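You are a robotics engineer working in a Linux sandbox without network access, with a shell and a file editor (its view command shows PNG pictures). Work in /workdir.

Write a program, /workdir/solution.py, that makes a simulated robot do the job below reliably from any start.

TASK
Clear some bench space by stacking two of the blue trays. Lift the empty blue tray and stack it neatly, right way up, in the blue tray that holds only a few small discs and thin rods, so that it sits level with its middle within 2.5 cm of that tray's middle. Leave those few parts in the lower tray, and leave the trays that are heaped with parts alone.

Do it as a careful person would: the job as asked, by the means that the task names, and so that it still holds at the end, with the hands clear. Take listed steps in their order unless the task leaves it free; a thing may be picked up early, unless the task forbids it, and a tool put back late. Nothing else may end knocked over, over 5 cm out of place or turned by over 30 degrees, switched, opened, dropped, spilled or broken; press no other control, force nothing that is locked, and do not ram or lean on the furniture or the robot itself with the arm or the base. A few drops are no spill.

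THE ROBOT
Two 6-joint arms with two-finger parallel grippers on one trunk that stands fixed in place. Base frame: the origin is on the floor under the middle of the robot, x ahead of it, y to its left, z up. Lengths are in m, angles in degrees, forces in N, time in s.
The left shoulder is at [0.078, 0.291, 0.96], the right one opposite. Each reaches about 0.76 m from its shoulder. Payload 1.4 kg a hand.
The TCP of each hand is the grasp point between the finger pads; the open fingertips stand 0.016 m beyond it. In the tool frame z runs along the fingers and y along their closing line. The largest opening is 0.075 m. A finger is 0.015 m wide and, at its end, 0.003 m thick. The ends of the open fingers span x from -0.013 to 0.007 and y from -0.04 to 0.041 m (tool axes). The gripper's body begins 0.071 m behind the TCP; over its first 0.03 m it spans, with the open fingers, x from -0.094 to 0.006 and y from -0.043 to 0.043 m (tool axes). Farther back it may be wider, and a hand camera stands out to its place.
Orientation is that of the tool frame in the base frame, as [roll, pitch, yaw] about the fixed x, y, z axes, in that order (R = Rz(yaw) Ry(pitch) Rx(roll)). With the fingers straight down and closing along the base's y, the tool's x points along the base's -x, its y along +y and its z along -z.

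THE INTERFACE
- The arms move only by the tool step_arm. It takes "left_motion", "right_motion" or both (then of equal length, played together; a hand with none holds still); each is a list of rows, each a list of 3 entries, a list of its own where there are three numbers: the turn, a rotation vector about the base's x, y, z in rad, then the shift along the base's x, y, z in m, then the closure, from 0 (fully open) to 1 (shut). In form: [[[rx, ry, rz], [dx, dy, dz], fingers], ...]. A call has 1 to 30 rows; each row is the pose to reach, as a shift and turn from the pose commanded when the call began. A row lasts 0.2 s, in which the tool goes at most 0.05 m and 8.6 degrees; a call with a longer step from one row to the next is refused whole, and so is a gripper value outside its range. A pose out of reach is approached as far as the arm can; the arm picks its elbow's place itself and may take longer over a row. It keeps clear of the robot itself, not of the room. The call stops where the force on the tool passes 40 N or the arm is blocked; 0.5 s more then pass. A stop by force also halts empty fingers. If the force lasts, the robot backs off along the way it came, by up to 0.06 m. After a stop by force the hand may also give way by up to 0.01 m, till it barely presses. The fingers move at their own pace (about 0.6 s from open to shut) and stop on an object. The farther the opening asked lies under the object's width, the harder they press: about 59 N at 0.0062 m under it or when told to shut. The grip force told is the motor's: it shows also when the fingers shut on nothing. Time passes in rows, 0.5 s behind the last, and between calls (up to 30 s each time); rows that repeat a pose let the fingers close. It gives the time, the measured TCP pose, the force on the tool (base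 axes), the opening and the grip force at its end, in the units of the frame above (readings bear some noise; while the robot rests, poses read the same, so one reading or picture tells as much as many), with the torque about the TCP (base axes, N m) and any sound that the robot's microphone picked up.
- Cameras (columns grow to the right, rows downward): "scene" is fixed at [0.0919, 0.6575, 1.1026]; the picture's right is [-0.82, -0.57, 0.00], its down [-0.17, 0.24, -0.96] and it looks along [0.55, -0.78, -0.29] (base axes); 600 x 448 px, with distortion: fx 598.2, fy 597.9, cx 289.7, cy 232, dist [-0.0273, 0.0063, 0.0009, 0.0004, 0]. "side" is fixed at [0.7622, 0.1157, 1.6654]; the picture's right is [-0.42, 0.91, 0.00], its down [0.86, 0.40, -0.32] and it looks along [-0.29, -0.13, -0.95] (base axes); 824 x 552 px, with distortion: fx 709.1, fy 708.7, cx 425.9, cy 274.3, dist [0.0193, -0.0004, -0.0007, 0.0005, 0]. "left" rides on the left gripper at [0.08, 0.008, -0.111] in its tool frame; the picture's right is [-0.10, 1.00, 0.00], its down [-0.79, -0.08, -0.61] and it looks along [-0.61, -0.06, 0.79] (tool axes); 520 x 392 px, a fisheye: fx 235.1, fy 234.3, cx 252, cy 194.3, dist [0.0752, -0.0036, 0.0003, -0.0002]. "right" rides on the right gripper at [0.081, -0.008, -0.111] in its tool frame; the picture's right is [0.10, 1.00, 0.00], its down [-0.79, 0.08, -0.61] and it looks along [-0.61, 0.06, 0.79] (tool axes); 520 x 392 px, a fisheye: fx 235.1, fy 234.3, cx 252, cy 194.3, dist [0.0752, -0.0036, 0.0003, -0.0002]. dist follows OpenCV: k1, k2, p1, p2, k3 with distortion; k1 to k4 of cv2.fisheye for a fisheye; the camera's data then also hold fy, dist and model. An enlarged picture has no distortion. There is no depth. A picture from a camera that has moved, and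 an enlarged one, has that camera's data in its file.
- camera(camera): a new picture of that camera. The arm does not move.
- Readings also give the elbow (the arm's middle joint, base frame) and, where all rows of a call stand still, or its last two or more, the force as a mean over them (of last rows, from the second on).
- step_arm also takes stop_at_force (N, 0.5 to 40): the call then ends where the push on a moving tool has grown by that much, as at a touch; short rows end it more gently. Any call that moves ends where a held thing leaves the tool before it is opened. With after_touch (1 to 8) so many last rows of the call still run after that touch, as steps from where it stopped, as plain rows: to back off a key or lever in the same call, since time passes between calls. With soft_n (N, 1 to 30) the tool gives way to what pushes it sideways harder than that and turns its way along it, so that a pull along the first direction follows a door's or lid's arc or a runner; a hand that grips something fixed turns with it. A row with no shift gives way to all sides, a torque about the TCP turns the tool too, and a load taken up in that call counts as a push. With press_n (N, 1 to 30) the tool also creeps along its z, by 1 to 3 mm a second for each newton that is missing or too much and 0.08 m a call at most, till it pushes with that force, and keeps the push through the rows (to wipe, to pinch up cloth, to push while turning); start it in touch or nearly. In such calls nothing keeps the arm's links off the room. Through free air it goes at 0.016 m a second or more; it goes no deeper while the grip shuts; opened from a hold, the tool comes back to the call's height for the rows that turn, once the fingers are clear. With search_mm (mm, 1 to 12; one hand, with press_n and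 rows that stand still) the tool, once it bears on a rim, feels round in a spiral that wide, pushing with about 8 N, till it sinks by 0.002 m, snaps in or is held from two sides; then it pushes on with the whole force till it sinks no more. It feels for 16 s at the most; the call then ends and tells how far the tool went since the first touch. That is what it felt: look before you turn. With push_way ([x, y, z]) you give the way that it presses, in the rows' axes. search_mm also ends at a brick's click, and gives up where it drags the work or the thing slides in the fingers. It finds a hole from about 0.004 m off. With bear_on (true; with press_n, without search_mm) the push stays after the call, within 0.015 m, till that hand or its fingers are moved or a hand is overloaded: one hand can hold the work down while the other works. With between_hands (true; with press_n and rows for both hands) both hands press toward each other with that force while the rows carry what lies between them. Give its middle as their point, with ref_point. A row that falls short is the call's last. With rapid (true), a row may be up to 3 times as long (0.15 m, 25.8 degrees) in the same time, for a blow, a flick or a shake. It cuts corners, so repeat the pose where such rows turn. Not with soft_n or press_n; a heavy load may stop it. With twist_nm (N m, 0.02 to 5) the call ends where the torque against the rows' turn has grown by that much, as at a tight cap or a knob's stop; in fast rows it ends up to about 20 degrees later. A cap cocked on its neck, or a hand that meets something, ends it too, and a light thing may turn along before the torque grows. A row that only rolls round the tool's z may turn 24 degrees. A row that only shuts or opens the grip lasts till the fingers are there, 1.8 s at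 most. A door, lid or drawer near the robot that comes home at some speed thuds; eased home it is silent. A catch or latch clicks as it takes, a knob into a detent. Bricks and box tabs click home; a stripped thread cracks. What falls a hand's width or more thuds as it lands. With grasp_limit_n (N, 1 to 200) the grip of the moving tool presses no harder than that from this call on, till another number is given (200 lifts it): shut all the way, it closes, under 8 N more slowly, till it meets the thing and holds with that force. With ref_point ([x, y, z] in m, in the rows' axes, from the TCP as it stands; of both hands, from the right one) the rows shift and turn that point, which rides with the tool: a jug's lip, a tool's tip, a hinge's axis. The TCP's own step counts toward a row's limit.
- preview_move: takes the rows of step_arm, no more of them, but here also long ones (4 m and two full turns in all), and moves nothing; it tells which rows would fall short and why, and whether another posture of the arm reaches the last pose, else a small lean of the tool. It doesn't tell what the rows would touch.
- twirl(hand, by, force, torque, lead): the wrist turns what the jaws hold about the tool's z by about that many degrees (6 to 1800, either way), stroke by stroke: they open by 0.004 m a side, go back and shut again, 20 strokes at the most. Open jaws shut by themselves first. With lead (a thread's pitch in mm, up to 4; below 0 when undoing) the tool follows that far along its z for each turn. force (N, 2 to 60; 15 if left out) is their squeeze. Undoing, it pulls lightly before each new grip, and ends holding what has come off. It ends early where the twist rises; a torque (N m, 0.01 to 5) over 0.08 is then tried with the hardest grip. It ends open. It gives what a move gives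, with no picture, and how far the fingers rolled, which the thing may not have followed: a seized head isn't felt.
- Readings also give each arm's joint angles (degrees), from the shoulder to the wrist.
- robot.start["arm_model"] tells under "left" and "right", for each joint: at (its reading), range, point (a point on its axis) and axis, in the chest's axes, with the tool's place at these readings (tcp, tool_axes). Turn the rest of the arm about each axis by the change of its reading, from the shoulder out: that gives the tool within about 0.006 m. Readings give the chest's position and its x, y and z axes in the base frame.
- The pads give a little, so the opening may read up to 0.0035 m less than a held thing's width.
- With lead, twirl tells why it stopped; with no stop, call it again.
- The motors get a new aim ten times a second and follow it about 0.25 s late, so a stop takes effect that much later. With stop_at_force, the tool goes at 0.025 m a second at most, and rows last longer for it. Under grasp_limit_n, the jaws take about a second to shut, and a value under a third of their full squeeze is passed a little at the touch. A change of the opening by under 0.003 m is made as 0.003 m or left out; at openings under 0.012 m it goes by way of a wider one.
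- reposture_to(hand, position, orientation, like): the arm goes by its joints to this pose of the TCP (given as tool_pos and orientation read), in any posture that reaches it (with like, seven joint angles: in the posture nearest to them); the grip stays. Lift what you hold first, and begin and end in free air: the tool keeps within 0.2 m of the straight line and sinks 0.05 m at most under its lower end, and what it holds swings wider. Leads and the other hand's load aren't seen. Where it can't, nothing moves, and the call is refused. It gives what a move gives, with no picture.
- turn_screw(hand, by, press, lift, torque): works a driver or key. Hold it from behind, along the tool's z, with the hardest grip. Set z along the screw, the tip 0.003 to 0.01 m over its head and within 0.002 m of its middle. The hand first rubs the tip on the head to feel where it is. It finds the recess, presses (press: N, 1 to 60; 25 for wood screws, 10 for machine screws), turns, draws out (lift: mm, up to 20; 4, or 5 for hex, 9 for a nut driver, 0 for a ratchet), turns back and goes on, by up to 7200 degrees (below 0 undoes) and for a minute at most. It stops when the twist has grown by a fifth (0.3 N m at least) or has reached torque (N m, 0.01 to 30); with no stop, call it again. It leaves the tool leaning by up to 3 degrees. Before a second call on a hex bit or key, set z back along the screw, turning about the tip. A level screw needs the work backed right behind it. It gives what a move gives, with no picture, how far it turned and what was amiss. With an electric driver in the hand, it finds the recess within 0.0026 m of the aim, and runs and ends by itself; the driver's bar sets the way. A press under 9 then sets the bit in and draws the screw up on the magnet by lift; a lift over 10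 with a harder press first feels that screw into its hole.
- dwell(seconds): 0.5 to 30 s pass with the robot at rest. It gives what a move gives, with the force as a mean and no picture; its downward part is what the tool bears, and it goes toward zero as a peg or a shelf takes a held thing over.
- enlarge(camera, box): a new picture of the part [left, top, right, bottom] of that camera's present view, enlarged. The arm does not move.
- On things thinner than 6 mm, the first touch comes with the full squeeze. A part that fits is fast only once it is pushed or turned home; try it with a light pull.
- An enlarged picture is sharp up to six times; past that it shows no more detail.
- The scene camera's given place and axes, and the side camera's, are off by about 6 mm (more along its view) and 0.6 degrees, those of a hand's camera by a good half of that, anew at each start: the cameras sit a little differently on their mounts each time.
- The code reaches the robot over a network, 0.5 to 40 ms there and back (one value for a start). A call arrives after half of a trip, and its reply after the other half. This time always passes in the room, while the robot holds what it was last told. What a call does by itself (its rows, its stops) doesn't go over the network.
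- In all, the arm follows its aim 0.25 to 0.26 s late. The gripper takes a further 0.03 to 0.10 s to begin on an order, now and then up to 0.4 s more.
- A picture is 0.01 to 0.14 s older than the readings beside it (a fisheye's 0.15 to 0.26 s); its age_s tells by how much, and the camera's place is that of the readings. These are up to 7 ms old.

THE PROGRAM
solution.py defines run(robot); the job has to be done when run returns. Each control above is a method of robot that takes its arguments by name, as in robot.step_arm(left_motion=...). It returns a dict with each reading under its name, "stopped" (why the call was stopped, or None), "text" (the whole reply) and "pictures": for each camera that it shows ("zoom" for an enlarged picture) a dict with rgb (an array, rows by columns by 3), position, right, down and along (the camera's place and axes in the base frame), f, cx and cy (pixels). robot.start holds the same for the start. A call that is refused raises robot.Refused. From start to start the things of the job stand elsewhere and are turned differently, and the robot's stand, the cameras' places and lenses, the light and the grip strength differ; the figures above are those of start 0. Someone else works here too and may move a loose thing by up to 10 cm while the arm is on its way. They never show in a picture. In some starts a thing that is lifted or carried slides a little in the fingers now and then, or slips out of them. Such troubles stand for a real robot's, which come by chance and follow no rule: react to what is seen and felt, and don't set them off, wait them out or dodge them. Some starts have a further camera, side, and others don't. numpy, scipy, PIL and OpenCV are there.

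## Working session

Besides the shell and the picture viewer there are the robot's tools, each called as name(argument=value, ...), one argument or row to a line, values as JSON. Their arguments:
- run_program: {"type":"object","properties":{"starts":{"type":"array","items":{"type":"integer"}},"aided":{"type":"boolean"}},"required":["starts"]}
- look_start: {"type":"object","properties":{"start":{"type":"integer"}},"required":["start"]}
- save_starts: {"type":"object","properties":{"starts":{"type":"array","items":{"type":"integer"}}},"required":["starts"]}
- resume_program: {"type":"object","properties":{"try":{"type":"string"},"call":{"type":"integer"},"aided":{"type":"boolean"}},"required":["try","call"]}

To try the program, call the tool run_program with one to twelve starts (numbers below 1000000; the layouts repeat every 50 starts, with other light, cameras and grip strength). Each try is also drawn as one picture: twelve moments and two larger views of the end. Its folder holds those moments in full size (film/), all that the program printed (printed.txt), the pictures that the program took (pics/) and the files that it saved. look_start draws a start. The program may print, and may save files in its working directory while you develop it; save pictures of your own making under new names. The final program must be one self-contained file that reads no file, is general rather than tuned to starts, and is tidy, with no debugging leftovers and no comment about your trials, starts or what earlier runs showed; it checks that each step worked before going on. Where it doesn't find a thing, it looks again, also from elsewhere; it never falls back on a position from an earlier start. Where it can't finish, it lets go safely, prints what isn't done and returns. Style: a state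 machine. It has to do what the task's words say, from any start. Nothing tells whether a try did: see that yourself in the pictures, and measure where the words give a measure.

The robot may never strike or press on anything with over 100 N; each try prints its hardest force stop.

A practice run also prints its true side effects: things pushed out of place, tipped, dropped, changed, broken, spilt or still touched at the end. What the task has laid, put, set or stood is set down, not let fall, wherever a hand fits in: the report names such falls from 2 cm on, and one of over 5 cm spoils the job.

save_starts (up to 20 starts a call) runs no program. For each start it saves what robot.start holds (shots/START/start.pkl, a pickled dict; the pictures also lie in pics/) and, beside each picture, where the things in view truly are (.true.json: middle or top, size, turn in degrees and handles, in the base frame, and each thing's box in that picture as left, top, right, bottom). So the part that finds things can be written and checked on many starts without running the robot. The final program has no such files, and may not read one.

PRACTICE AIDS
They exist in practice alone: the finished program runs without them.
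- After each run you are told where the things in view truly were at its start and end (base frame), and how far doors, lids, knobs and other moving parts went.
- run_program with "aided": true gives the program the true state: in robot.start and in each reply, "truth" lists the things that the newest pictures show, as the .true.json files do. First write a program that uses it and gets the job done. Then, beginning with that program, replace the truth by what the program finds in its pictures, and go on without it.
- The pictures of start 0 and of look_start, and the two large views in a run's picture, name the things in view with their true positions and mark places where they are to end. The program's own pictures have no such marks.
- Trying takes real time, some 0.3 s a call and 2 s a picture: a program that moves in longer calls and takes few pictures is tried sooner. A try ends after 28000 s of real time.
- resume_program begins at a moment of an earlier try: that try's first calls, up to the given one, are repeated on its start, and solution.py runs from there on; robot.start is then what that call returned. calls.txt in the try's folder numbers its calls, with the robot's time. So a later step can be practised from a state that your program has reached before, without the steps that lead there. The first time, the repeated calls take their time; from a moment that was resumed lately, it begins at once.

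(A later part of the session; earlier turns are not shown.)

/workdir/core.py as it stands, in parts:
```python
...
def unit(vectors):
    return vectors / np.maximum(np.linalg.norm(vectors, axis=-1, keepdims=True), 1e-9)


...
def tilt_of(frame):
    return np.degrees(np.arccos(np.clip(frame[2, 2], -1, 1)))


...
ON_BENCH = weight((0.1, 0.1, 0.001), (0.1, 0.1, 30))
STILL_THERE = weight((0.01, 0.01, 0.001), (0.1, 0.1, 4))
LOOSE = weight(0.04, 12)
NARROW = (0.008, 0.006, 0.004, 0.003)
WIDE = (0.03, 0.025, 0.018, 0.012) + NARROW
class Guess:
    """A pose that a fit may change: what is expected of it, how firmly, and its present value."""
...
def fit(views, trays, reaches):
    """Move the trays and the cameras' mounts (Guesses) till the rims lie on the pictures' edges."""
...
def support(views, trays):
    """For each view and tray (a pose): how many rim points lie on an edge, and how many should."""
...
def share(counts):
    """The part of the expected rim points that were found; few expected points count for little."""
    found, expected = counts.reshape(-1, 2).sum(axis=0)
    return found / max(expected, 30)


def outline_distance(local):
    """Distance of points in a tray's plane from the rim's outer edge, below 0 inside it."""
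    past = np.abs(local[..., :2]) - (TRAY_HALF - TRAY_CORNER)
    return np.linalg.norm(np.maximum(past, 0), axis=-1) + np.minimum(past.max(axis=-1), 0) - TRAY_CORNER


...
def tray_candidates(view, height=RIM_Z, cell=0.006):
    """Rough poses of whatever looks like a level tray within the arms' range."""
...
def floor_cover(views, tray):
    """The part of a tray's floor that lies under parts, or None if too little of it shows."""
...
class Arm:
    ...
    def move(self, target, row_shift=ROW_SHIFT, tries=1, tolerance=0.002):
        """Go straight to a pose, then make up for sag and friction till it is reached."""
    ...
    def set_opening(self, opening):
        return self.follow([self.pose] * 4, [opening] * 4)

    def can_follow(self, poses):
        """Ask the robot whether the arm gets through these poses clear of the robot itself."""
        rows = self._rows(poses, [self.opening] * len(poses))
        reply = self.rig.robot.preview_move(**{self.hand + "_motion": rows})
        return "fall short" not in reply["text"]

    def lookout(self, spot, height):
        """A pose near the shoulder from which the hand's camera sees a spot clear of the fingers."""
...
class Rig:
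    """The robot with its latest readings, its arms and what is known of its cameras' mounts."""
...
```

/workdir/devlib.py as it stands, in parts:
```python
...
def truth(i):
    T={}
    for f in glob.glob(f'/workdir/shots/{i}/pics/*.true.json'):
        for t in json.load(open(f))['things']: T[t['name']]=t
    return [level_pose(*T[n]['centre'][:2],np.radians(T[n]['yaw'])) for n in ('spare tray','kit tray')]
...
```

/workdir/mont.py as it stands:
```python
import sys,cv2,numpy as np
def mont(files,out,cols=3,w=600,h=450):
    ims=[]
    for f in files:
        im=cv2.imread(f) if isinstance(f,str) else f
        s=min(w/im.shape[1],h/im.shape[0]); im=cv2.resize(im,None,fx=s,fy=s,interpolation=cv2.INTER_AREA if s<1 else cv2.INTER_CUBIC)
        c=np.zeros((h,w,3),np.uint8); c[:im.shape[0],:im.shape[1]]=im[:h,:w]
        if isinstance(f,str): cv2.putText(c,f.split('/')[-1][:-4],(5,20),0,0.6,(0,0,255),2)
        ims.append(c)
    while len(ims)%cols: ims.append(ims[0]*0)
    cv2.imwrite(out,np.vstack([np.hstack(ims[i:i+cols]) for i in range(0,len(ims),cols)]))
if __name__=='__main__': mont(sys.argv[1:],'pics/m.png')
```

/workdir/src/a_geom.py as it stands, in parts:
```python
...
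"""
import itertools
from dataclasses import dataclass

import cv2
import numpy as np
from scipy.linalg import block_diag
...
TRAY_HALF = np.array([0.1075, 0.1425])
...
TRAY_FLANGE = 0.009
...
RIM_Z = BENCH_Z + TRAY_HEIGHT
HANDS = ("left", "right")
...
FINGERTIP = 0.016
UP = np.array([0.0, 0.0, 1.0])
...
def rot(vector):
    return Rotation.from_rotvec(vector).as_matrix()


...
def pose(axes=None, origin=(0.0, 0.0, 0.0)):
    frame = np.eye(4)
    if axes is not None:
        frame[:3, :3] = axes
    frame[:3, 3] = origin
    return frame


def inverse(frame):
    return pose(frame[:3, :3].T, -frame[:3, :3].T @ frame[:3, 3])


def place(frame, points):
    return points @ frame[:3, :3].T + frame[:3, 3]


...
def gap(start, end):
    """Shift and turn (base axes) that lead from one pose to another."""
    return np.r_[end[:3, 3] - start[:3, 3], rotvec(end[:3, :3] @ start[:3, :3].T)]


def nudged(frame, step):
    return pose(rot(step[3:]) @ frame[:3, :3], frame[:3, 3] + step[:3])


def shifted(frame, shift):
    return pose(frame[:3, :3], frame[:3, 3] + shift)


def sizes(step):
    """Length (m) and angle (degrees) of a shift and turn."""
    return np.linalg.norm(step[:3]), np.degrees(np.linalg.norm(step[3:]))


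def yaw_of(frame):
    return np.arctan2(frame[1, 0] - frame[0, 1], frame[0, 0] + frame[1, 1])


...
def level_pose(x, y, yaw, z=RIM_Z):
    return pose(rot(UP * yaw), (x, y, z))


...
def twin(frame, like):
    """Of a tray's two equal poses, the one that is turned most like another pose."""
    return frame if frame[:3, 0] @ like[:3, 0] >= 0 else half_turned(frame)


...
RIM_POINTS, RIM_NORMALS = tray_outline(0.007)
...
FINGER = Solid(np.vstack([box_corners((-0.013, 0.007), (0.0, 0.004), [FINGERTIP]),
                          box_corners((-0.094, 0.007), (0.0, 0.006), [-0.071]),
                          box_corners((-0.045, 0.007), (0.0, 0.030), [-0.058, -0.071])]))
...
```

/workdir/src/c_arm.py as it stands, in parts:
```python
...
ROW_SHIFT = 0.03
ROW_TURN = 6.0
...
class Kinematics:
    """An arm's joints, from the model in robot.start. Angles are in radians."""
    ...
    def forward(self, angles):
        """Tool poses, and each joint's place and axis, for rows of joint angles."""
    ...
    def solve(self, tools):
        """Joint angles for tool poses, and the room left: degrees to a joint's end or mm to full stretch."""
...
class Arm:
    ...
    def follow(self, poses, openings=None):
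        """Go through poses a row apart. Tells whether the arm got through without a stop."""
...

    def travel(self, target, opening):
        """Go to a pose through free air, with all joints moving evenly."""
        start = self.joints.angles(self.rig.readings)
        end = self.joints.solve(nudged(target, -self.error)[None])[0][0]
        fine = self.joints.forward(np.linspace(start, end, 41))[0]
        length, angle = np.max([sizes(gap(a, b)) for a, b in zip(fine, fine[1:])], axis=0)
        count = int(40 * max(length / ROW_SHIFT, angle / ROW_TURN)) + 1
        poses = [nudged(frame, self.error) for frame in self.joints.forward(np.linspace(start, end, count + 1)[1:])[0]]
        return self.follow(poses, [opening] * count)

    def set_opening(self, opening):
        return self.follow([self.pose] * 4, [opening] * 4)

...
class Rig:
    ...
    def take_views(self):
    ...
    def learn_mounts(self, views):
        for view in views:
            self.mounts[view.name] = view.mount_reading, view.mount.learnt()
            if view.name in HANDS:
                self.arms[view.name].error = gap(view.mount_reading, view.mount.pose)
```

```bash
cd /workdir && python - <<'EOF'
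import re
p='src/a_geom.py'; s=open(p).read()
s=s.replace("import itertools\nfrom dataclasses import dataclass\n","import itertools\nfrom collections import Counter, namedtuple\nfrom copy import copy\nfrom enum import Enum, auto\n")
open(p,'w').write(s)
p='src/c_arm.py'; s=open(p).read()
old=s[s.index("    def travel(self, target, opening):"):s.index("    def set_opening")]
new='''    def route(self, target):
        """Poses, a row apart, that lead to a pose with all joints moving evenly."""
        start = self.joints.angles(self.rig.readings)
        end = self.joints.solve(nudged(target, -self.error)[None])[0][0]
        fine = self.joints.forward(np.linspace(start, end, 41))[0]
        length, angle = np.max([sizes(gap(a, b)) for a, b in zip(fine, fine[1:])], axis=0)
        count = int(40 * max(length / ROW_SHIFT, angle / ROW_TURN)) + 1
        return [nudged(frame, self.error) for frame in self.joints.forward(np.linspace(start, end, count + 1)[1:])[0]]

    def travel(self, target, opening):
        """Go to a pose through free air."""
        poses = self.route(target)
        return self.follow(poses, [opening] * len(poses))

'''
s=s.replace(old,new)
open(p,'w').write(s)
EOF
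cat > src/d_trays.py <<'EOF'


# ------------------------------------------------------------------------------------- trays

SURE = 0.85
LIKELY = 0.6
EMPTY_COVER = 0.012
HEAPED_COVER = 0.25

Sighting = namedtuple("Sighting", "shares poses mounts")


def sighting(views, trays, reaches):
    """Fit some trays (Guesses) to the views, and leave the views as they were."""
    before = [view.mount for view in views]
    for view in views:
        view.mount = copy(view.mount)
    fit(views, trays, reaches)
    poses = [tray.pose for tray in trays]
    counts = support(views, poses)
    found = Sighting([share(counts[:, t]) for t in range(len(trays))], poses, [view.mount for view in views])
    adopt(views, before)
    return found


def adopt(views, mounts):
    for view, mount in zip(views, mounts):
        view.mount = mount


def standing_trays(views):
    """The poses of the trays that stand on the bench. The views are brought to agree on them."""
    seen = [(sighting([view], [Guess(rough, ON_BENCH)], WIDE), view)
            for view in views for rough in tray_candidates(view)]
    trays = []
    for found, view in sorted(seen, key=lambda item: (-round(item[0].shares[0], 1), item[1].name in HANDS)):
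        tray = found.poses[0]
        if found.shares[0] > LIKELY and all(sizes(gap(tray, other))[0] > 1.6 * TRAY_HALF[0] for other in trays):
            trays.append(tray)
    if not trays:
        return []
    for view in views:
        adopt([view], sighting([view], [Guess(tray, STILL_THERE) for tray in trays], WIDE + WIDE).mounts)
    found = sighting(views, [Guess(tray, ON_BENCH) for tray in trays], WIDE)
    adopt(views, found.mounts)
    return [tray for tray, part in zip(found.poses, found.shares) if part > LIKELY]


class Trays:
    """Where the empty tray (spare) and the tray with a few parts (kit) were last seen."""

    def __init__(self, rig):
        self.rig = rig
        self.spare = self.kit = None

    def identify(self):
        """Find the trays on the bench and tell them apart by what lies in them."""
        views = self.rig.take_views()
        covers = [(floor_cover(views, tray), tray) for tray in standing_trays(views)]
        covers = [(cover, tray) for cover, tray in covers if cover is not None]
        empty = [tray for cover, tray in covers if cover < EMPTY_COVER]
        few = [tray for cover, tray in covers if EMPTY_COVER <= cover < HEAPED_COVER]
        if len(empty) != 1 or len(few) != 1:
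            return False
        self.spare, self.kit = empty[0], few[0]
        self.rig.learn_mounts(views)
        return True

    def track(self, expected):
        """Look at both trays again, the spare one first where it is expected, and search if need be."""
        views = self.rig.take_views()
        best = self._best(views, [(expected, self.kit, reaches) for reaches in (NARROW, WIDE)])
        if min(best.shares) < SURE:
            best = self._best(views, self._elsewhere(views, best), best)
        if min(best.shares) < LIKELY:
            return False
        self.spare, self.kit = twin(best.poses[0], expected), twin(best.poses[1], self.kit)
        adopt(views, best.mounts)
        self.rig.learn_mounts(views)
        return True

    def _best(self, views, seeds, best=None):
        for spare, kit, reaches in seeds:
            level = level_pose(*kit[:2, 3], yaw_of(kit))
            found = sighting(views, [Guess(spare, LOOSE), Guess(level, STILL_THERE)], reaches)
            if best is None or sum(found.shares) > sum(best.shares) + 0.03:
                best = found
            if min(best.shares) > SURE:
                break
        return best

    def _elsewhere(self, views, best):
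        """Seeds that put the less certain of the trays wherever a view shows something like it."""
        doubtful = int(np.argmin(best.shares))
        for height, view in itertools.product((0.0, 0.025) if doubtful == 0 else (0.0,), views):
            for rough in tray_candidates(view, RIM_Z + height):
                if sizes(gap(rough, best.poses[doubtful]))[0] < 0.2:
                    poses = [rough if k == doubtful else tray for k, tray in enumerate(best.poses)]
                    yield poses[0], poses[1], WIDE
EOF
cat > src/e_plan.py <<'EOF'


# ---------------------------------------------------------------------------------- planning

GRIP_LEAN = np.radians(32)
GRIP_DEPTH = 0.017
GRIP_OPENING = 0.033
HELD_WIDTH = (0.005, 0.018)
HOVER = 0.08
CARRY_HEIGHT = 0.075
NESTED_HEIGHT = 0.009
LEAST_ROOM = 10
AMPLE_ROOM = 35

Plan = namedtuple("Plan", "arm grip tools")


def wall_grip(side, offset, pitch, flip):
    """The tool's pose in a tray's frame when it pinches a wall, leaning under the flange."""
    outward = rot(UP * side * np.pi / 2)[:, 0]
    ahead = -np.sin(GRIP_LEAN) * outward - np.cos(GRIP_LEAN) * UP
    closing = np.cos(GRIP_LEAN) * outward - np.sin(GRIP_LEAN) * UP
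    axes = np.column_stack([np.cross(flip * closing, ahead), flip * closing, ahead]) @ rot([0, -np.radians(pitch), 0])
    edge = (TRAY_HALF[side % 2] - TRAY_FLANGE) * outward + offset * np.cross(UP, outward)
    return pose(axes, edge + TRAY_FLANGE / 2 * closing + GRIP_DEPTH * ahead - FINGERTIP * axes[:, 2])


def backed_off(tool, distance):
    return shifted(tool, -distance * tool[:3, 2])


def raised(tray, height):
    """A tray lifted straight up till its lowest point is so high over the bench."""
    return shifted(tray, UP * (RIM_Z + height - place(tray, RIM_POINTS)[:, 2].min()))


def turns_onto(spare, kit):
    """The two turns about the vertical that line one tray up with another, the smaller first."""
    turn = (yaw_of(kit) - yaw_of(spare) + np.pi / 2) % np.pi - np.pi / 2
    return turn, turn - np.copysign(np.pi, turn)


def carry_poses(spare, kit, turn, shares):
    """Level poses at some shares of the way to over the kit tray. The turn is done before the end."""
    return [level_pose(*(spare[:2, 3] + part * (kit - spare)[:2, 3]), yaw_of(spare) + turn * min(1, part / 0.8),
                       RIM_Z + CARRY_HEIGHT) for part in shares]


def delivery(spare, kit, turn):
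    """Some poses of the spare tray from carrying height to its place in the kit tray."""
    poses = carry_poses(spare, kit, turn, np.linspace(0, 1, 6))
    return poses + [shifted(poses[-1], UP * (NESTED_HEIGHT - CARRY_HEIGHT))]


def room_along(arm, paths):
    """For each path (tool poses), the least room that the arm has on it."""
    paths = np.array(paths)
    angles, room = arm.joints.solve(paths.reshape(-1, 4, 4))
    jumps = np.abs(np.diff(angles.reshape(len(paths), -1, 6), axis=1)).max(axis=(1, 2)) > 1.5
    return np.where(jumps, -np.inf, room.reshape(len(paths), -1).min(axis=1))


def finger_clearance(spare, grip, kit):
    """How far the open finger outside the spare tray's wall stays from the kit tray."""
    outer = np.sign(grip[:2, 1] @ grip[:2, 3])
    corners = (FINGER.corners + (0, GRIP_OPENING / 2, 0)) * (1, outer, 1)
    points = np.vstack([np.linspace(a, b, 12) for a in corners[:4] for b in corners])
    local = place(inverse(kit) @ spare @ grip, points)
    return np.maximum(outline_distance(local), local[:, 2]).min()


def ranked_plans(arms, spare, kit):
    """The ways to stack the trays with one grip, the safest first."""
    choices = []
    for side, offset, pitch, flip in itertools.product(range(4), (0, -0.02, 0.02), (-15, 0, 15, 30), (1, -1)):
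        grip = wall_grip(side, offset, pitch, flip)
        clearance = finger_clearance(spare, grip, kit)
        if clearance < 0:
            continue
        pick = [backed_off(spare @ grip, HOVER), spare @ grip]
        for turn in turns_onto(spare, kit):
            tools = pick + [tray @ grip for tray in delivery(spare, kit, turn)]
            cost = (8 * (side % 2) + 600 * abs(offset) + abs(pitch) ** 2 / 100 + 4 * abs(turn)
                    + 1500 * max(0, 0.01 - clearance))
            choices.append((cost, grip, tools + [backed_off(tools[-1], HOVER)]))
    plans = []
    for arm in arms if choices else ():
        for (cost, grip, tools), room in zip(choices, room_along(arm, [tools for _, _, tools in choices])):
            if room > LEAST_ROOM:
                plans.append((cost - min(room, AMPLE_ROOM), Plan(arm, grip, tools)))
    return [plan for _, plan in sorted(plans, key=lambda item: item[0])]
EOF
cat > t6.py <<'EOF'
from devlib import *
s=start(0)
class A: pass
arms=[]
for h in HANDS:
    a=A(); a.joints=Kinematics(s,h); a.hand=h; arms.append(a)
G={ (sd,o,p,f):wall_grip(sd,o,p,f) for sd,o,p,f in itertools.product(range(4), (0, -0.02, 0.02), (-15, 0, 15, 30), (1, -1))}
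def desc(p,S,K):
    k=[k for k,g in G.items() if np.allclose(g,p.grip)][0]
    turn=np.degrees(yaw_of(p.tools[-2]@inverse(p.grip))-yaw_of(S)); turn=(turn+180)%360-180
    return p.arm.hand,k,round(turn),round(room_along(p.arm,[p.tools])[0]),round(finger_clearance(S,p.grip,K)*1000)
if __name__=='__main__':
  for i in range(30):
    S,K=truth(i); t=time.time()
    P=ranked_plans(arms,S,K)
    print(i,len(P),desc(P[0],S,K) if P else None,round(time.time()-t,2))
EOF
python t6.py
```

```text
0 23 ('left', (0, 0, 0, 1), 6, 32, 20) 0.31
1 9 ('right', (0, 0, 30, 1), 85, 30, 31) 0.31
2 22 ('left', (0, 0, 0, 1), 10, 35, 23) 0.31
3 10 ('left', (0, 0, -15, 1), -7, 39, 48) 0.31
4 7 ('left', (0, 0, 15, 1), -61, 33, 22) 0.31
5 18 ('right', (0, 0, 15, 1), 75, 37, 24) 0.32
6 31 ('left', (0, 0, -15, 1), 5, 33, 9) 0.32
7 15 ('left', (0, 0, 0, 1), -6, 38, 34) 0.31
8 30 ('right', (1, 0, 0, -1), 20, 55, 221) 0.31
9 26 ('left', (0, 0, 0, 1), 14, 42, 12) 0.31
10 18 ('left', (0, 0, 0, 1), -7, 42, 4) 0.3
11 22 ('right', (1, 0, 0, -1), 20, 49, 240) 0.31
12 16 ('right', (1, 0, 0, -1), 4, 41, 193) 0.27
13 1 ('right', (0, 0.02, 30, 1), 88, 22, 2) 0.26
14 14 ('left', (0, 0, 0, 1), -11, 39, 21) 0.31
15 11 ('left', (0, 0, 0, 1), -17, 41, 82) 0.31
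16 23 ('left', (0, 0, 0, 1), -1, 35, 5) 0.31
17 18 ('left', (0, 0, 0, 1), 0, 36, 35) 0.31
18 9 ('left', (0, 0, 15, 1), -28, 37, 70) 0.32
19 10 ('right', (1, 0, 0, -1), -1, 33, 189) 0.32
20 16 ('left', (0, 0, 15, 1), -11, 36, 18) 0.31
21 21 ('right', (1, 0, 0, -1), 15, 49, 132) 0.29
22 12 ('left', (0, 0, 0, 1), -33, 42, 12) 0.32
23 16 ('left', (0, 0, -15, 1), 3, 26, 39) 0.32
24 26 ('left', (0, 0, -15, 1), 32, 39, 17) 0.32
25 15 ('left', (0, 0, 0, 1), -13, 41, 0) 0.3
26 28 ('right', (1, 0, 0, -1), 24, 55, 245) 0.32
27 6 ('left', (0, 0, 15, 1), -57, 31, 46) 0.32
28 18 ('right', (1, 0, 0, -1), 21, 43, 207) 0.32
29 21 ('left', (0, 0, 0, 1), 7, 32, 28) 0.32
```

```bash
cd /workdir && cat > src/f_job.py <<'EOF'


# ----------------------------------------------------------------------------- state machine

LOOKOUTS = [(np.array([x, y, RIM_Z]), height)
            for x, y, height in ((0.52, 0.03, 1.11), (0.45, 0.2, 1.18), (0.55, -0.15, 1.18), (0.4, 0.0, 1.25))]
MOST_VISITS = 12
SLOW = 0.012


class State(Enum):
    SURVEY = auto()
    PLAN = auto()
    APPROACH = auto()
    GRASP = auto()
    LIFT = auto()
    CARRY = auto()
    LOWER = auto()
    RELEASE = auto()
    INSPECT = auto()
    PUT_BACK = auto()
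    GIVE_UP = auto()
    END = auto()


class Job:
    """Each state is a method that acts, checks the result and returns the next state."""

    def __init__(self, robot):
        self.rig = Rig(robot)
        self.trays = Trays(self.rig)
        self.visits = Counter()
        self.arm = self.grip = self.source = None
        self.holding = False

    def run(self):
        state = State.SURVEY
        while state is not State.END:
            self.visits[state] += 1
            if self.visits[state] > MOST_VISITS:
                state = State.GIVE_UP
            state = getattr(self, state.name.lower())()

    def survey(self):
        spot, height = LOOKOUTS[(self.visits[State.SURVEY] - 1) % len(LOOKOUTS)]
        for arm in self.rig.arms.values():
            arm.travel(arm.lookout(spot, height), GRIP_OPENING)
        return State.PLAN if self.trays.identify() else State.SURVEY

    def plan(self):
        for plan in ranked_plans(self.rig.arms.values(), self.trays.spare, self.trays.kit)[:8]:
            route = plan.arm.route(shifted(plan.tools[0], 0.05 * UP))
            if plan.arm.can_follow(route[::-3][::-1] + plan.tools):
                self.arm, self.grip = plan.arm, plan.grip
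                return State.APPROACH
        return State.GIVE_UP

    def approach(self):
        before = self.trays.spare, self.trays.kit
        hover = backed_off(self.trays.spare @ self.grip, HOVER)
        self.arm.travel(shifted(hover, 0.05 * UP), GRIP_OPENING)
        self.arm.move(hover, tries=2, tolerance=0.005)
        if not self.trays.track(self.trays.spare):
            return State.SURVEY
        return State.PLAN if self._moved_since(*before) else State.GRASP

    def _moved_since(self, spare, kit):
        steps = [sizes(gap(a, b)) for a, b in ((spare, self.trays.spare), (kit, self.trays.kit))]
        return any(length > 0.012 or angle > 5 for length, angle in steps)

    def grasp(self):
        arm, trays = self.arm, self.trays
        before = trays.spare, trays.kit
        for distance in (0.04, 0.0, 0.0, 0.0):
            arm.move(backed_off(trays.spare @ self.grip, distance), SLOW, tries=3)
            if not trays.track(trays.spare) or self._moved_since(*before):
                break
            length, angle = sizes(gap(arm.pose, trays.spare @ self.grip))
            if length < 0.004 and angle < 2.5:
                arm.set_opening(0.0)
                self.holding = HELD_WIDTH[0] < arm.width < HELD_WIDTH[1]
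                if self.holding:
                    self.source = trays.spare
                    return State.LIFT
                arm.set_opening(GRIP_OPENING)
                break
        arm.move(backed_off(arm.pose, HOVER), SLOW)
        return State.PLAN

    def _bring(self, tray, row_shift, tries):
        """Take the held tray to a pose, then measure where it is and how it lies in the hand."""
        self.arm.move(tray @ self.grip, row_shift, tries)
        return self._watch()

    def _watch(self):
        self.holding = self.arm.width > HELD_WIDTH[0]
        if not self.holding or not self.trays.track(self.arm.pose @ inverse(self.grip)):
            return False
        self.grip = inverse(self.trays.spare) @ self.arm.pose
        return True

    def lift(self):
        for _ in range(3):
            spare = self.trays.spare
            target = level_pose(*spare[:2, 3], yaw_of(spare), RIM_Z + CARRY_HEIGHT)
            if not self._bring(target, SLOW, 2):
                return State.GIVE_UP
            if place(self.trays.spare, RIM_POINTS)[:, 2].min() > RIM_Z + CARRY_HEIGHT - 0.012:
                return State.CARRY
        return State.GIVE_UP

    def carry(self):
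        spare, kit = self.trays.spare, self.trays.kit
        turns = turns_onto(spare, kit)
        rooms = room_along(self.arm, [[tray @ self.grip for tray in delivery(spare, kit, turn)] for turn in turns])
        turn = turns[0] if rooms[0] > min(rooms[1], LEAST_ROOM) else turns[1]
        length = np.linalg.norm((kit - spare)[:2, 3])
        legs = int(max(length / 0.2, abs(turn) / 0.8)) + 1
        rows = int(max(length / 0.02, abs(turn) / 0.06) / legs) + 1
        poses = carry_poses(spare, kit, turn, np.arange(1, rows + 1) / rows / legs)
        self.arm.follow([tray @ self.grip for tray in poses])
        if not self._bring(poses[-1], SLOW, 1):
            return State.GIVE_UP
        offset = self._offset()
        return State.LOWER if np.linalg.norm(offset[:2]) < 0.025 and abs(offset[5]) < 0.15 else State.CARRY

    def _offset(self):
        return gap(twin(self.trays.kit, self.trays.spare), self.trays.spare)

    def _seat(self, height):
        """The spare tray's pose at some height straight over the kit tray."""
        return shifted(twin(self.trays.kit, self.trays.spare), height * UP)

    def lower(self):
        for height in (0.05, 0.03):
            for _ in range(4):
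                if not self._bring(self._seat(height), SLOW, 3):
                    return State.GIVE_UP
                length, angle = sizes(gap(self._seat(height), self.trays.spare))
                if length < 0.005 and angle < 1.5:
                    break
            else:
                return State.CARRY
        outward = unit(self.grip[:3, 3] * (1, 1, 0))
        self._bring(self._seat(0.014) @ pose(rot(np.cross(outward, UP) * 0.035)), SLOW / 2, 2)
        return State.RELEASE

    def release(self):
        arm = self.arm
        start = arm.pose
        parts = np.linspace(0.2, 1, 5)
        arm.follow([backed_off(start, 0.008 * part) for part in parts] + [backed_off(start, 0.008)] * 2,
                   list(0.012 + (GRIP_OPENING - 0.012) * parts) + [GRIP_OPENING] * 2)
        self.holding = False
        self.trays.track(self._seat(NESTED_HEIGHT))
        arm.move(backed_off(start, HOVER), SLOW)
        arm.move(shifted(arm.pose, 0.05 * UP))
        return State.INSPECT

    def inspect(self):
        self.arm.travel(self.arm.lookout(*LOOKOUTS[0]), GRIP_OPENING)
        if self.trays.track(self._seat(NESTED_HEIGHT)):
            print("offset", self._offset())
        return State.END

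    def give_up(self):
        print("Not done.")
        return State.END


def run(robot):
    Job(robot).run()
EOF
cat > dev_tail.py <<'EOF'


# ======== DEV ONLY
import time as _time, pickle as _pickle
np.set_printoptions(precision=2, suppress=True, linewidth=220)
_D = dict(n=0, truth={}, log=[])
def _fmt(g): return np.r_[g[:3]*1000, np.degrees(g[3:])].round(1)
def _desc(T): return '(%.0f %.0f %.0f y%.1f t%.1f)' % (*(T[:3,3]*1000), np.degrees(yaw_of(T)) % 180, tilt_of(T))
def _tr(n):
    t=_D['truth'].get(n)
    if not t: return ''
    return '[%.0f %.0f %.0f y%.0f t%.0f]' % (t['centre'][0]*1000, t['centre'][1]*1000, t['centre'][2]*1000+18, t['yaw'] % 180, t['tilt'])
class _Spy:
    def __init__(s, robot):
        s._r=robot; s.Refused=robot.Refused; s.start=dict(robot.start)
        if DEV.get('noside'): s.start['pictures']={k:v for k,v in robot.start['pictures'].items() if k!='side'}
    def __getattr__(s, name):
        f=getattr(s._r, name)
        def call(**kw):
            r=f(**kw)
            for t in r.get('truth', []) or []: _D['truth'][t['name']]=t
            r={k:v for k,v in r.items() if k!='truth'}
            if name=='step_arm':
                if r['stopped']: print('    STOPPED', r['stopped'])
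                if 'short' in r['text']: print('    TEXT', r['text'][:300])
            if name=='preview_move' and DEV.get('verbose'): print('    PREVIEW', r['text'][:300].replace('\n',' | '))
            return r
        return call
_tv=Rig.take_views
def _take(self):
    v=_tv(self); _D['views']=v; _D['n']+=1; _D['t']=_time.process_time()
    return v
Rig.take_views=_take
def _report(self, ok, what, extra):
    v=_D['views']
    if self.spare is not None:
        c=support(v,[self.spare,self.kit])
        print('  #%d %s %s %.1fs S%s%s K%s%s' % (_D['n'], what, 'ok' if ok else 'FAIL', _time.process_time()-_D['t'], _desc(self.spare), _tr('spare tray'), _desc(self.kit), _tr('kit tray')),
              ' '.join('%s %d/%d %d/%d' % (x.name[:2], *c[k].ravel()) for k,x in enumerate(v)))
    else: print('  #%d %s FAIL' % (_D['n'], what))
    _D['log'].append(dict(n=_D['n'], ok=ok, what=what, spare=self.spare, kit=self.kit, truth=dict(_D['truth']), readings={k:x for k,x in self.rig.readings.items() if k not in('pictures','truth')},
        errors={h:a.error for h,a in self.rig.arms.items()}, mounts={x.name:x.mount.pose for x in v}, **extra))
def _wrap(name):
    f=getattr(Trays,name)
    def g(self,*a,**k):
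        extra=dict(args=a, before=(self.spare,self.kit), old_mounts={n:(r,m.expected,m.firmness) for n,(r,m) in self.rig.mounts.items()}, old_errors={h:x.error for h,x in self.rig.arms.items()})
        ok=f(self,*a,**k); _report(self, ok, name, extra); return ok
    setattr(Trays,name,g)
_wrap('identify'); _wrap('track')
def _state(name):
    f=getattr(Job,name)
    def g(self):
        print(name.upper(), 't=%.0f' % self.rig.readings['time_s'])
        r=f(self)
        if self.arm is not None and name in ('plan','grasp','lift','carry','lower'):
            print('   ', self.arm.hand, 'grip', self.grip[:3,3]*1000, 'z', self.grip[:3,2], 'err', _fmt(self.arm.error), 'w', self.arm.width)
        return r
    setattr(Job,name,g)
for _s in State:
    if hasattr(Job,_s.name.lower()): _state(_s.name.lower())
_run=run
def run(robot):
    try: _run(_Spy(robot))
    finally: _pickle.dump(dict(log=_D['log'], start={k:v for k,v in robot.start.items() if k not in ('pictures','truth')}), open('log.pkl','wb'))
EOF
cat > mk.py <<'EOF'
import sys,glob
src=''.join(open(f).read() for f in sorted(glob.glob('/workdir/src/*.py')))
open('/workdir/core.py','w').write(src)
if sys.argv[1:]==['final']: open('/workdir/solution.py','w').write(src)
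else:
    dev={a.split('=')[0]:(eval(a.split('=')[1]) if '=' in a else True) for a in sys.argv[1:]}
    open('/workdir/solution.py','w').write(src+'\nDEV=%r\n'%dev+open('/workdir/dev_tail.py').read())
import py_compile; py_compile.compile('/workdir/solution.py',cfile='/tmp/x.pyc',doraise=True)
EOF
python mk.py verbose
```

```text
(no output)
```

run_program(
  starts=[0,8],
  aided=true,
)

```text
start 0: the program ran to its end; ended at 77 s after 94 calls; force stops 0; side effects: none; picture: runs/005_start0/film.png
truly, at the start (base frame, m): spare tray middle [0.627, -0.125, 0.768], turned 135.0 degrees; kit tray middle [0.504, 0.182, 0.768], turned -39.0 degrees; wired heater core middle [0.507, 0.211, 0.757], turned 56.0 degrees; insulating sleeve middle [0.5, 0.084, 0.755], turned 61.0 degrees; insulating sleeve middle [0.517, 0.105, 0.755], turned 52.0 degrees; insulating sleeve middle [0.534, 0.126, 0.755], turned 43.0 degrees; wired heater core middle [0.528, 0.242, 0.757], turned 52.0 degrees; wired heater core middle [0.548, 0.272, 0.757], turned 49.0 degrees
truly, at the end (base frame, m): spare tray middle [0.507, 0.18, 0.796], turned 141.0 degrees; kit tray middle [0.506, 0.181, 0.768], turned -39.0 degrees; top left small parts cabinet drawer middle [0.7, 0.481, 0.984], slid to 0.0 (shut 0.0, open 0.125)
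truly, parts that move: top left small parts cabinet drawer slides from 0 (shut) to 125 (open) mm: 0 at the start, 0 to 0 on the way, 0 at the end; middle second small parts cabinet drawer slides from 0 (shut) to 125 (open) mm: 0 at the start, 0 to 0 on the way, 0 at the end; middle third small parts cabinet drawer slides from 0 (shut) to 125 (open) mm: 0 at the start, 0 to 0 on the way, 0 at the end; bottom second small parts cabinet drawer slides from 0 (shut) to 125 (open) mm: 0 at the start, 0 to 0 on the way, 0 at the end; bottom third small parts cabinet drawer slides from 0 (shut) to 125 (open) mm: 0 at the start, 0 to 0 on the way, 0 at the end; middle left small parts cabinet drawer slides from 0 (shut) to 125 (open) mm: 0 at the start, 0 to 0 on the way, 0 at the end; bottom left small parts cabinet drawer slides from 0 (shut) to 125 (open) mm: 0 at the start, 0 to 0 on the way, 0 at the end; top second small parts cabinet drawer slides from 0 (shut) to 125 (open) mm: 0 at the start, 0 to 0 on the way, 0 at the end
2 786 y141 t0] sc 102/102 136/136 ri 112/112 70/70 le 82/82 19/19 si 118/118 88/88
  #4 track ok 0.1s S(628 -123 787 y135.3 t0.2)[627 -125 786 y135 t0] K(504 182 786 y141.6 t0.1)[504 182 786 y141 t0] sc 89/89 136/136 ri 105/105 80/80 le 67/67 9/9 si 114/114 88/88
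    left grip [101.79   0.    -3.23] z [-0.53  0.   -0.85] err [-1.2 -0.2 -7.9  2.8  0.1  1.6] w 0.0093
LIFT t=30
  #5 track ok 0.1s S(627 -123 827 y134.7 t17.4)[621 -121 825 y135 t18] K(504 182 786 y141.7 t0.1)[504 182 786 y141 t0] sc 0/0 136/136 ri 87/107 107/107 le 43/63 26/26 si 114/114 92/92
  #6 track ok 0.1s S(628 -127 856 y134.5 t1.3)[626 -129 855 y134 t1] K(504 182 786 y141.7 t0.0)[504 182 786 y141 t0] sc 75/76 136/136 ri 106/120 84/87 le 60/63 15/15 si 126/126 87/87
    left grip [103.92   1.37  -3.48] z [-0.75  0.01 -0.66] err [  0.4  -5.4 -10.6   2.5   0.3   0.9] w 0.0084
CARRY t=37
  #7 track ok 0.1s S(567 27 871 y138.9 t0.6)[565 26 870 y139 t1] K(504 182 786 y141.6 t0.0)[504 182 786 y141 t0] sc 63/65 110/136 ri 104/106 68/68 le 61/64 32/38 si 97/100 59/59
    left grip [103.95   0.29  -4.5 ] z [-0.76  0.   -0.66] err [ 3.  -5.1 -9.1  2.2  0.5  1.4] w 0.0084
CARRY t=42
  #8 track ok 2.0s S(502 178 860 y141.0 t0.9)[501 178 859 y141 t1] K(504 181 786 y141.6 t0.0)[504 182 786 y141 t0] sc 34/35 33/71 ri 108/110 82/82 le 61/63 1/25 si 67/67 43/43
    left grip [105.66  -2.04  -3.2 ] z [-0.75  0.01 -0.66] err [ 2.4 -4.  -8.1  2.1  1.8  0.5] w 0.0084
LOWER t=46
  #9 track ok 1.9s S(504 180 836 y141.5 t0.4)[503 181 836 y142 t1] K(504 180 786 y141.6 t0.0)[504 182 786 y141 t0] sc 24/25 12/35 ri 103/103 73/76 le 61/63 0/21 si 66/66 40/40
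  #10 track ok 2.2s S(503 181 818 y141.7 t0.6)[503 181 817 y142 t1] K(504 180 785 y141.6 t0.0)[504 182 786 y141 t0] sc 3/3 8/27 ri 97/97 72/73 le 50/65 0/16 si 64/64 40/40
  #11 track ok 2.2s S(507 180 815 y141.3 t1.2)[507 180 814 y141 t1] K(505 178 786 y141.7 t0.0)[506 181 786 y141 t0] sc 11/11 6/27 ri 97/97 70/72 le 50/65 0/15 si 69/69 36/36
    left grip [108.22  -2.77  -1.43] z [-0.74  0.02 -0.67] err [ 0.9 -0.8 -4.4  1.7  1.9  0.2] w 0.0084
RELEASE t=60
  #12 track ok 3.3s S(507 179 815 y141.4 t1.2)[507 180 814 y141 t1] K(505 177 786 y141.5 t0.0)[506 181 786 y141 t0] sc 11/11 6/25 ri 96/96 71/72 le 42/68 24/27 si 86/86 36/36
INSPECT t=72
  #13 track ok 2.5s S(506 179 815 y141.5 t1.4)[507 180 814 y141 t1] K(505 177 786 y141.6 t0.0)[506 181 786 y141 t0] sc 134/135 6/48 ri 108/108 71/72 le 79/79 5/10 si 95/95 36/36
offset [ 0.    0.    0.03 -0.01 -0.02 -0.  ]

start 8: the program ran to its end; ended at 67 s after 95 calls; force stops 0; side effects: none; picture: runs/005_start8/film.png
truly, at the start (base frame, m): spare tray middle [0.646, -0.131, 0.768], turned 135.0 degrees; kit tray middle [0.455, 0.154, 0.768], turned -25.0 degrees; wired heater core middle [0.452, 0.183, 0.757], turned 70.0 degrees; wired heater core middle [0.464, 0.218, 0.757], turned 66.0 degrees; wired heater core middle [0.477, 0.253, 0.757], turned 62.0 degrees; insulating sleeve middle [0.497, 0.107, 0.755], turned 57.0 degrees; insulating sleeve middle [0.486, 0.083, 0.755], turned 66.0 degrees; insulating sleeve middle [0.475, 0.058, 0.755], turned 75.0 degrees; plastic shell middle [0.669, 0.45, 0.869], turned 45.0 degrees; disc tub lid middle [0.728, 0.12, 0.798], turned -45.0 degrees; disc tub middle [0.728, 0.12, 0.775], turned -45.0 degrees
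truly, at the end (base frame, m): spare tray middle [0.457, 0.158, 0.796], turned 155.0 degrees; kit tray middle [0.457, 0.157, 0.768], turned -25.0 degrees; top left small parts cabinet drawer middle [0.7, 0.481, 0.984], slid to 0.0 (shut 0.0, open 0.125)
truly, parts that move: top left small parts cabinet drawer slides from 0 (shut) to 125 (open) mm: 0 at the start, 0 to 0 on the way, 0 at the end
36/136 136/136 ri 108/115 0/0 le 129/129 86/86 si 118/118 136/136
  #4 track ok 0.1s S(645 -130 786 y135.2 t0.2)[646 -131 786 y135 t0] K(455 153 786 y155.0 t0.0)[455 154 786 y155 t0] sc 122/124 136/136 ri 90/100 0/0 le 120/122 86/86 si 115/116 136/136
    right grip [  0.   136.79  -3.23] z [-0.   -0.53 -0.85] err [ 0.4 -2.8  1.6 -0.2 -0.2 -2.5] w 0.0086
LIFT t=28
  #5 track ok 0.1s S(642 -129 851 y134.9 t3.9)[642 -131 851 y135 t4] K(455 153 786 y155.0 t0.0)[455 154 786 y155 t0] sc 123/123 135/135 ri 78/94 0/0 le 120/120 86/86 si 113/113 136/136
  #6 track ok 0.1s S(642 -129 862 y134.9 t0.3)[643 -129 862 y135 t0] K(455 153 786 y155.0 t0.0)[455 154 786 y155 t0] sc 111/114 122/122 ri 85/94 0/0 le 116/121 86/86 si 114/114 136/136
    right grip [ -1.85 133.51  -3.48] z [-0.01 -0.57 -0.82] err [ 0.9  1.2  0.7 -0.3  0.1 -2.4] w 0.0086
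CARRY t=35
  #7 track ok 0.1s S(552 10 863 y146.5 t1.9)[553 10 863 y146 t2] K(455 153 786 y155.0 t0.0)[455 154 786 y155 t0] sc 75/75 76/79 ri 74/78 7/7 le 123/123 58/85 si 74/81 94/94
    right grip [  0.1  134.57  -2.81] z [ 0.02 -0.58 -0.82] err [ 0.3  0.4  2.4 -0.7 -0.1 -3.1] w 0.0086
CARRY t=39
  #8 track ok 0.1s S(455 152 855 y155.1 t0.6)[455 153 855 y155 t1] K(455 154 785 y155.1 t0.0)[455 154 786 y155 t0] sc 117/117 54/63 ri 81/83 23/23 le 77/78 24/24 si 66/66 51/51
    right grip [ -1.99 138.    -2.67] z [ 0.03 -0.58 -0.81] err [ 1.1 -3.2  1.9 -0.5  0.  -2.4] w 0.0086
LOWER t=43
  #9 track ok 0.1s S(454 153 834 y154.7 t0.0)[454 154 834 y155 t0] K(455 154 785 y155.0 t0.0)[455 154 786 y155 t0] sc 115/117 49/56 ri 83/83 18/18 le 69/69 21/21 si 66/66 21/26
  #10 track ok 2.5s S(454 154 816 y154.9 t0.5)[454 155 816 y155 t1] K(455 154 785 y154.9 t0.0)[455 154 786 y155 t0] sc 101/102 43/49 ri 83/83 15/15 le 63/63 8/18 si 65/65 13/14
  #11 track ok 0.1s S(457 158 815 y155.5 t0.7)[457 158 814 y155 t1] K(457 157 785 y155.2 t0.0)[457 158 786 y155 t0] sc 114/116 42/48 ri 83/83 15/15 le 65/65 13/17 si 65/65 16/16
    right grip [ -1.68 138.23  -3.48] z [ 0.03 -0.57 -0.82] err [ 0.9 -2.6  3.1 -0.1 -0.2 -2.5] w 0.0086
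RELEASE t=55
  #12 track ok 0.4s S(457 158 815 y155.5 t0.7)[457 158 814 y155 t1] K(457 157 785 y155.2 t0.0)[457 157 786 y155 t0] sc 111/115 42/48 ri 76/76 13/13 le 63/64 14/17 si 65/65 17/17
INSPECT t=61
  #13 track ok 2.5s S(456 158 815 y155.4 t0.7)[457 158 814 y155 t1] K(456 157 786 y155.4 t0.0)[457 157 786 y155 t0] sc 135/135 42/49 ri 107/107 34/38 le 76/76 5/17 si 71/71 29/29
offset [-0.    0.    0.03  0.01 -0.   -0.  ]
```

View /workdir/runs/005_start0/film.png

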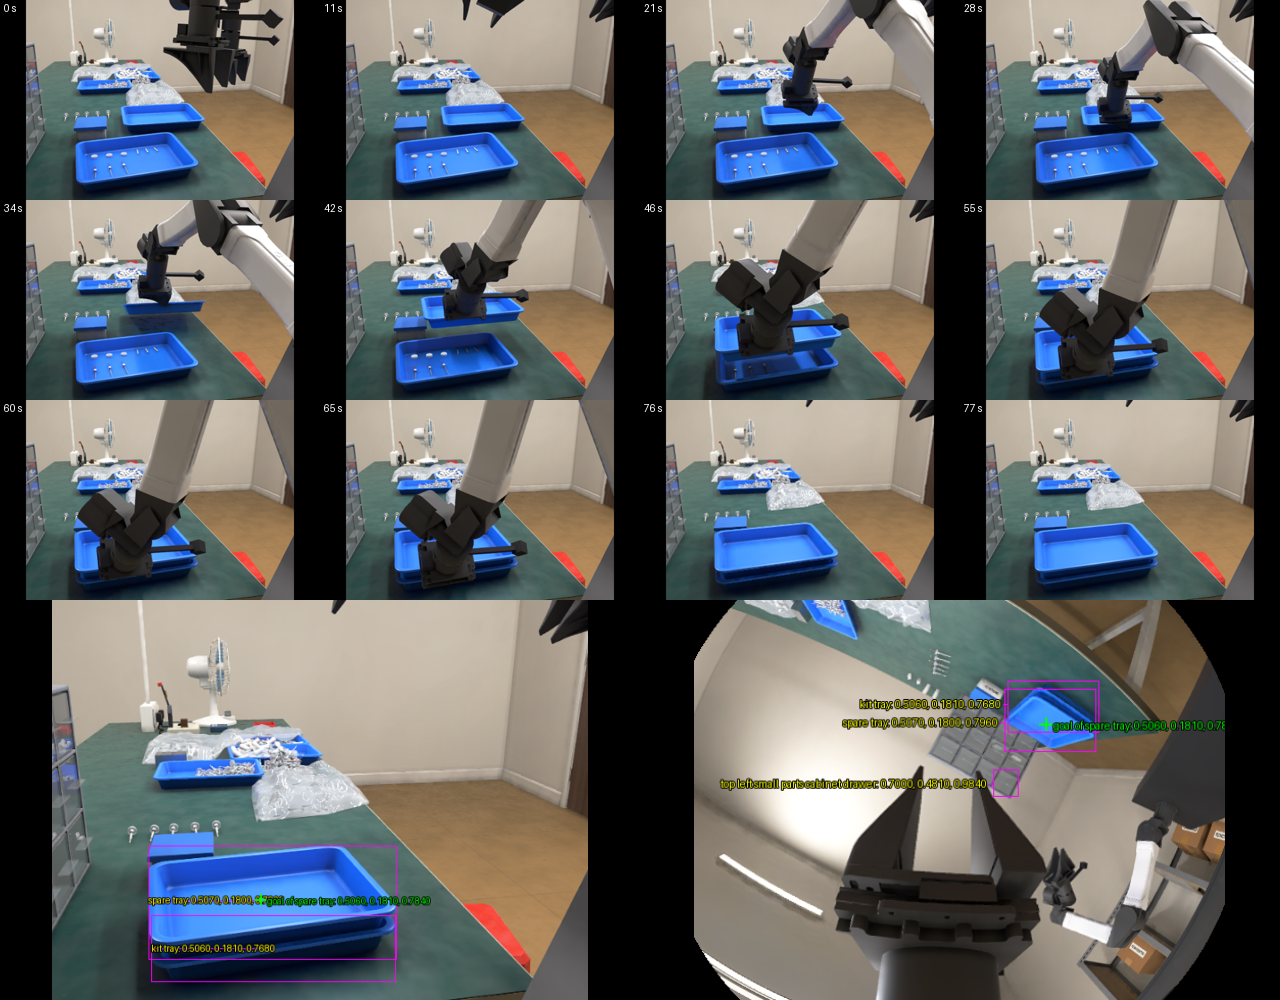

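```bash
cd /workdir && head -c 2500 runs/005_start0/printed.txt; ls runs/005_start0/pics | tail -12; ls runs/005_start0/film
```

```text
SURVEY t=0
  #1 identify ok 2.1s S(628 -123 786 y135.3 t0.1)[627 -125 786 y135 t0] K(504 182 786 y141.8 t0.1)[504 182 786 y141 t0] sc 136/136 136/136 ri 122/122 136/136 le 136/136 99/99 si 136/136 136/136
PLAN t=10
    PREVIEW every row is in reach
    left grip [101.79   0.    -3.23] z [-0.53  0.   -0.85] err [ 2.6 -0.  -8.7  1.1  1.8  0.6] w 0.0335
APPROACH t=10
  #2 track ok 0.1s S(629 -123 787 y135.3 t0.2)[627 -125 786 y135 t0] K(504 182 786 y141.6 t0.1)[504 182 786 y141 t0] sc 109/109 136/136 ri 123/123 67/68 le 94/95 24/24 si 136/136 92/92
GRASP t=21
  #3 track ok 0.1s S(629 -123 787 y135.3 t0.2)[627 -125 786 y135 t0] K(504 182 786 y141.6 t0.1)[504 182 786 y141 t0] sc 102/102 136/136 ri 112/112 70/70 le 82/82 19/19 si 118/118 88/88
  #4 track ok 0.1s S(628 -123 787 y135.3 t0.2)[627 -125 786 y135 t0] K(504 182 786 y141.6 t0.1)[504 182 786 y141 t0] sc 89/89 136/136 ri 105/105 80/80 le 67/67 9/9 si 114/114 88/88
    left grip [101.79   0.    -3.23] z [-0.53  0.   -0.85] err [-1.2 -0.2 -7.9  2.8  0.1  1.6] w 0.0093
LIFT t=30
  #5 track ok 0.1s S(627 -123 827 y134.7 t17.4)[621 -121 825 y135 t18] K(504 182 786 y141.7 t0.1)[504 182 786 y141 t0] sc 0/0 136/136 ri 87/107 107/107 le 43/63 26/26 si 114/114 92/92
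  #6 track ok 0.1s S(628 -127 856 y134.5 t1.3)[626 -129 855 y134 t1] K(504 182 786 y141.7 t0.0)[504 182 786 y141 t0] sc 75/76 136/136 ri 106/120 84/87 le 60/63 15/15 si 126/126 87/87
    left grip [103.92   1.37  -3.48] z [-0.75  0.01 -0.66] err [  0.4  -5.4 -10.6   2.5   0.3   0.9] w 0.0084
CARRY t=37
  #7 track ok 0.1s S(567 27 871 y138.9 t0.6)[565 26 870 y139 t1] K(504 182 786 y141.6 t0.0)[504 182 786 y141 t0] sc 63/65 110/136 ri 104/106 68/68 le 61/64 32/38 si 97/100 59/59
    left grip [103.95   0.29  -4.5 ] z [-0.76  0.   -0.66] err [ 3.  -5.1 -9.1  2.2  0.5  1.4] w 0.0084
CARRY t=42
  #8 track ok 2.0s S(502 178 860 y141.0 t0.9)[501 178 859 y141 t1] K(504 181 786 y141.6 t0.0)[504 182 786 y141 t0] sc 34/35 33/71 ri 108/110 82/82 le 61/63 1/25 si 67/67 43/43
    left grip [105.66  -2.04  -3.2 ] z [-0.75  0.01 -0.66] err [ 2.4 -4.  -8.1  2.1  1.8  0.5] w 0.0084
LOWER t=46
  #9 track ok 1.9s S(504 180 836 y141.5 t0.4)[503 181 836 y142 t1] K(504 180 786 y141.6 t0.0)[504 182 786 y141 t0] sc 24/25 12/35 ri 103/103 73/76 le 61/63 0/21 si 66/66 40/40
  #10 track ok 2.2s S(503 181 818 y141.7 t0.6)[503 181 817 y142 t1] K(504 180 785 y141.6 t0.0)[504 182 786 y141 t0] sc 3/3 8/27 ri 97/97 72/73 le 50/65 0/16 si 64/64 40/40
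  #11 track ok 2.2s S(507 180 815 y14090_left.json
090_left.png
091_side.json
091_side.png
098_scene.json
098_scene.png
099_right.json
099_right.png
100_left.json
100_left.png
101_side.json
101_side.png
00_0s.png
01_11s.png
02_21s.png
03_28s.png
04_34s.png
05_42s.png
06_46s.png
07_55s.png
08_60s.png
09_65s.png
10_76s.png
11_77s.png
```

```bash
cd /workdir && python - <<'EOF'
import cv2,numpy as np
from mont import mont
d='runs/005_start0/pics/'
a=cv2.imread(d+'098_scene.png')[250:448,80:420]
b=cv2.imread(d+'099_right.png')[70:200,290:440][::-1,::-1].copy()
import glob
fs=sorted(glob.glob(d+'*_left.png'))
mont([a,b,fs[3],fs[4],fs[10],fs[11]],'pics/m.png',cols=2,w=760,h=480)
EOF
```

```text
(no output)
```

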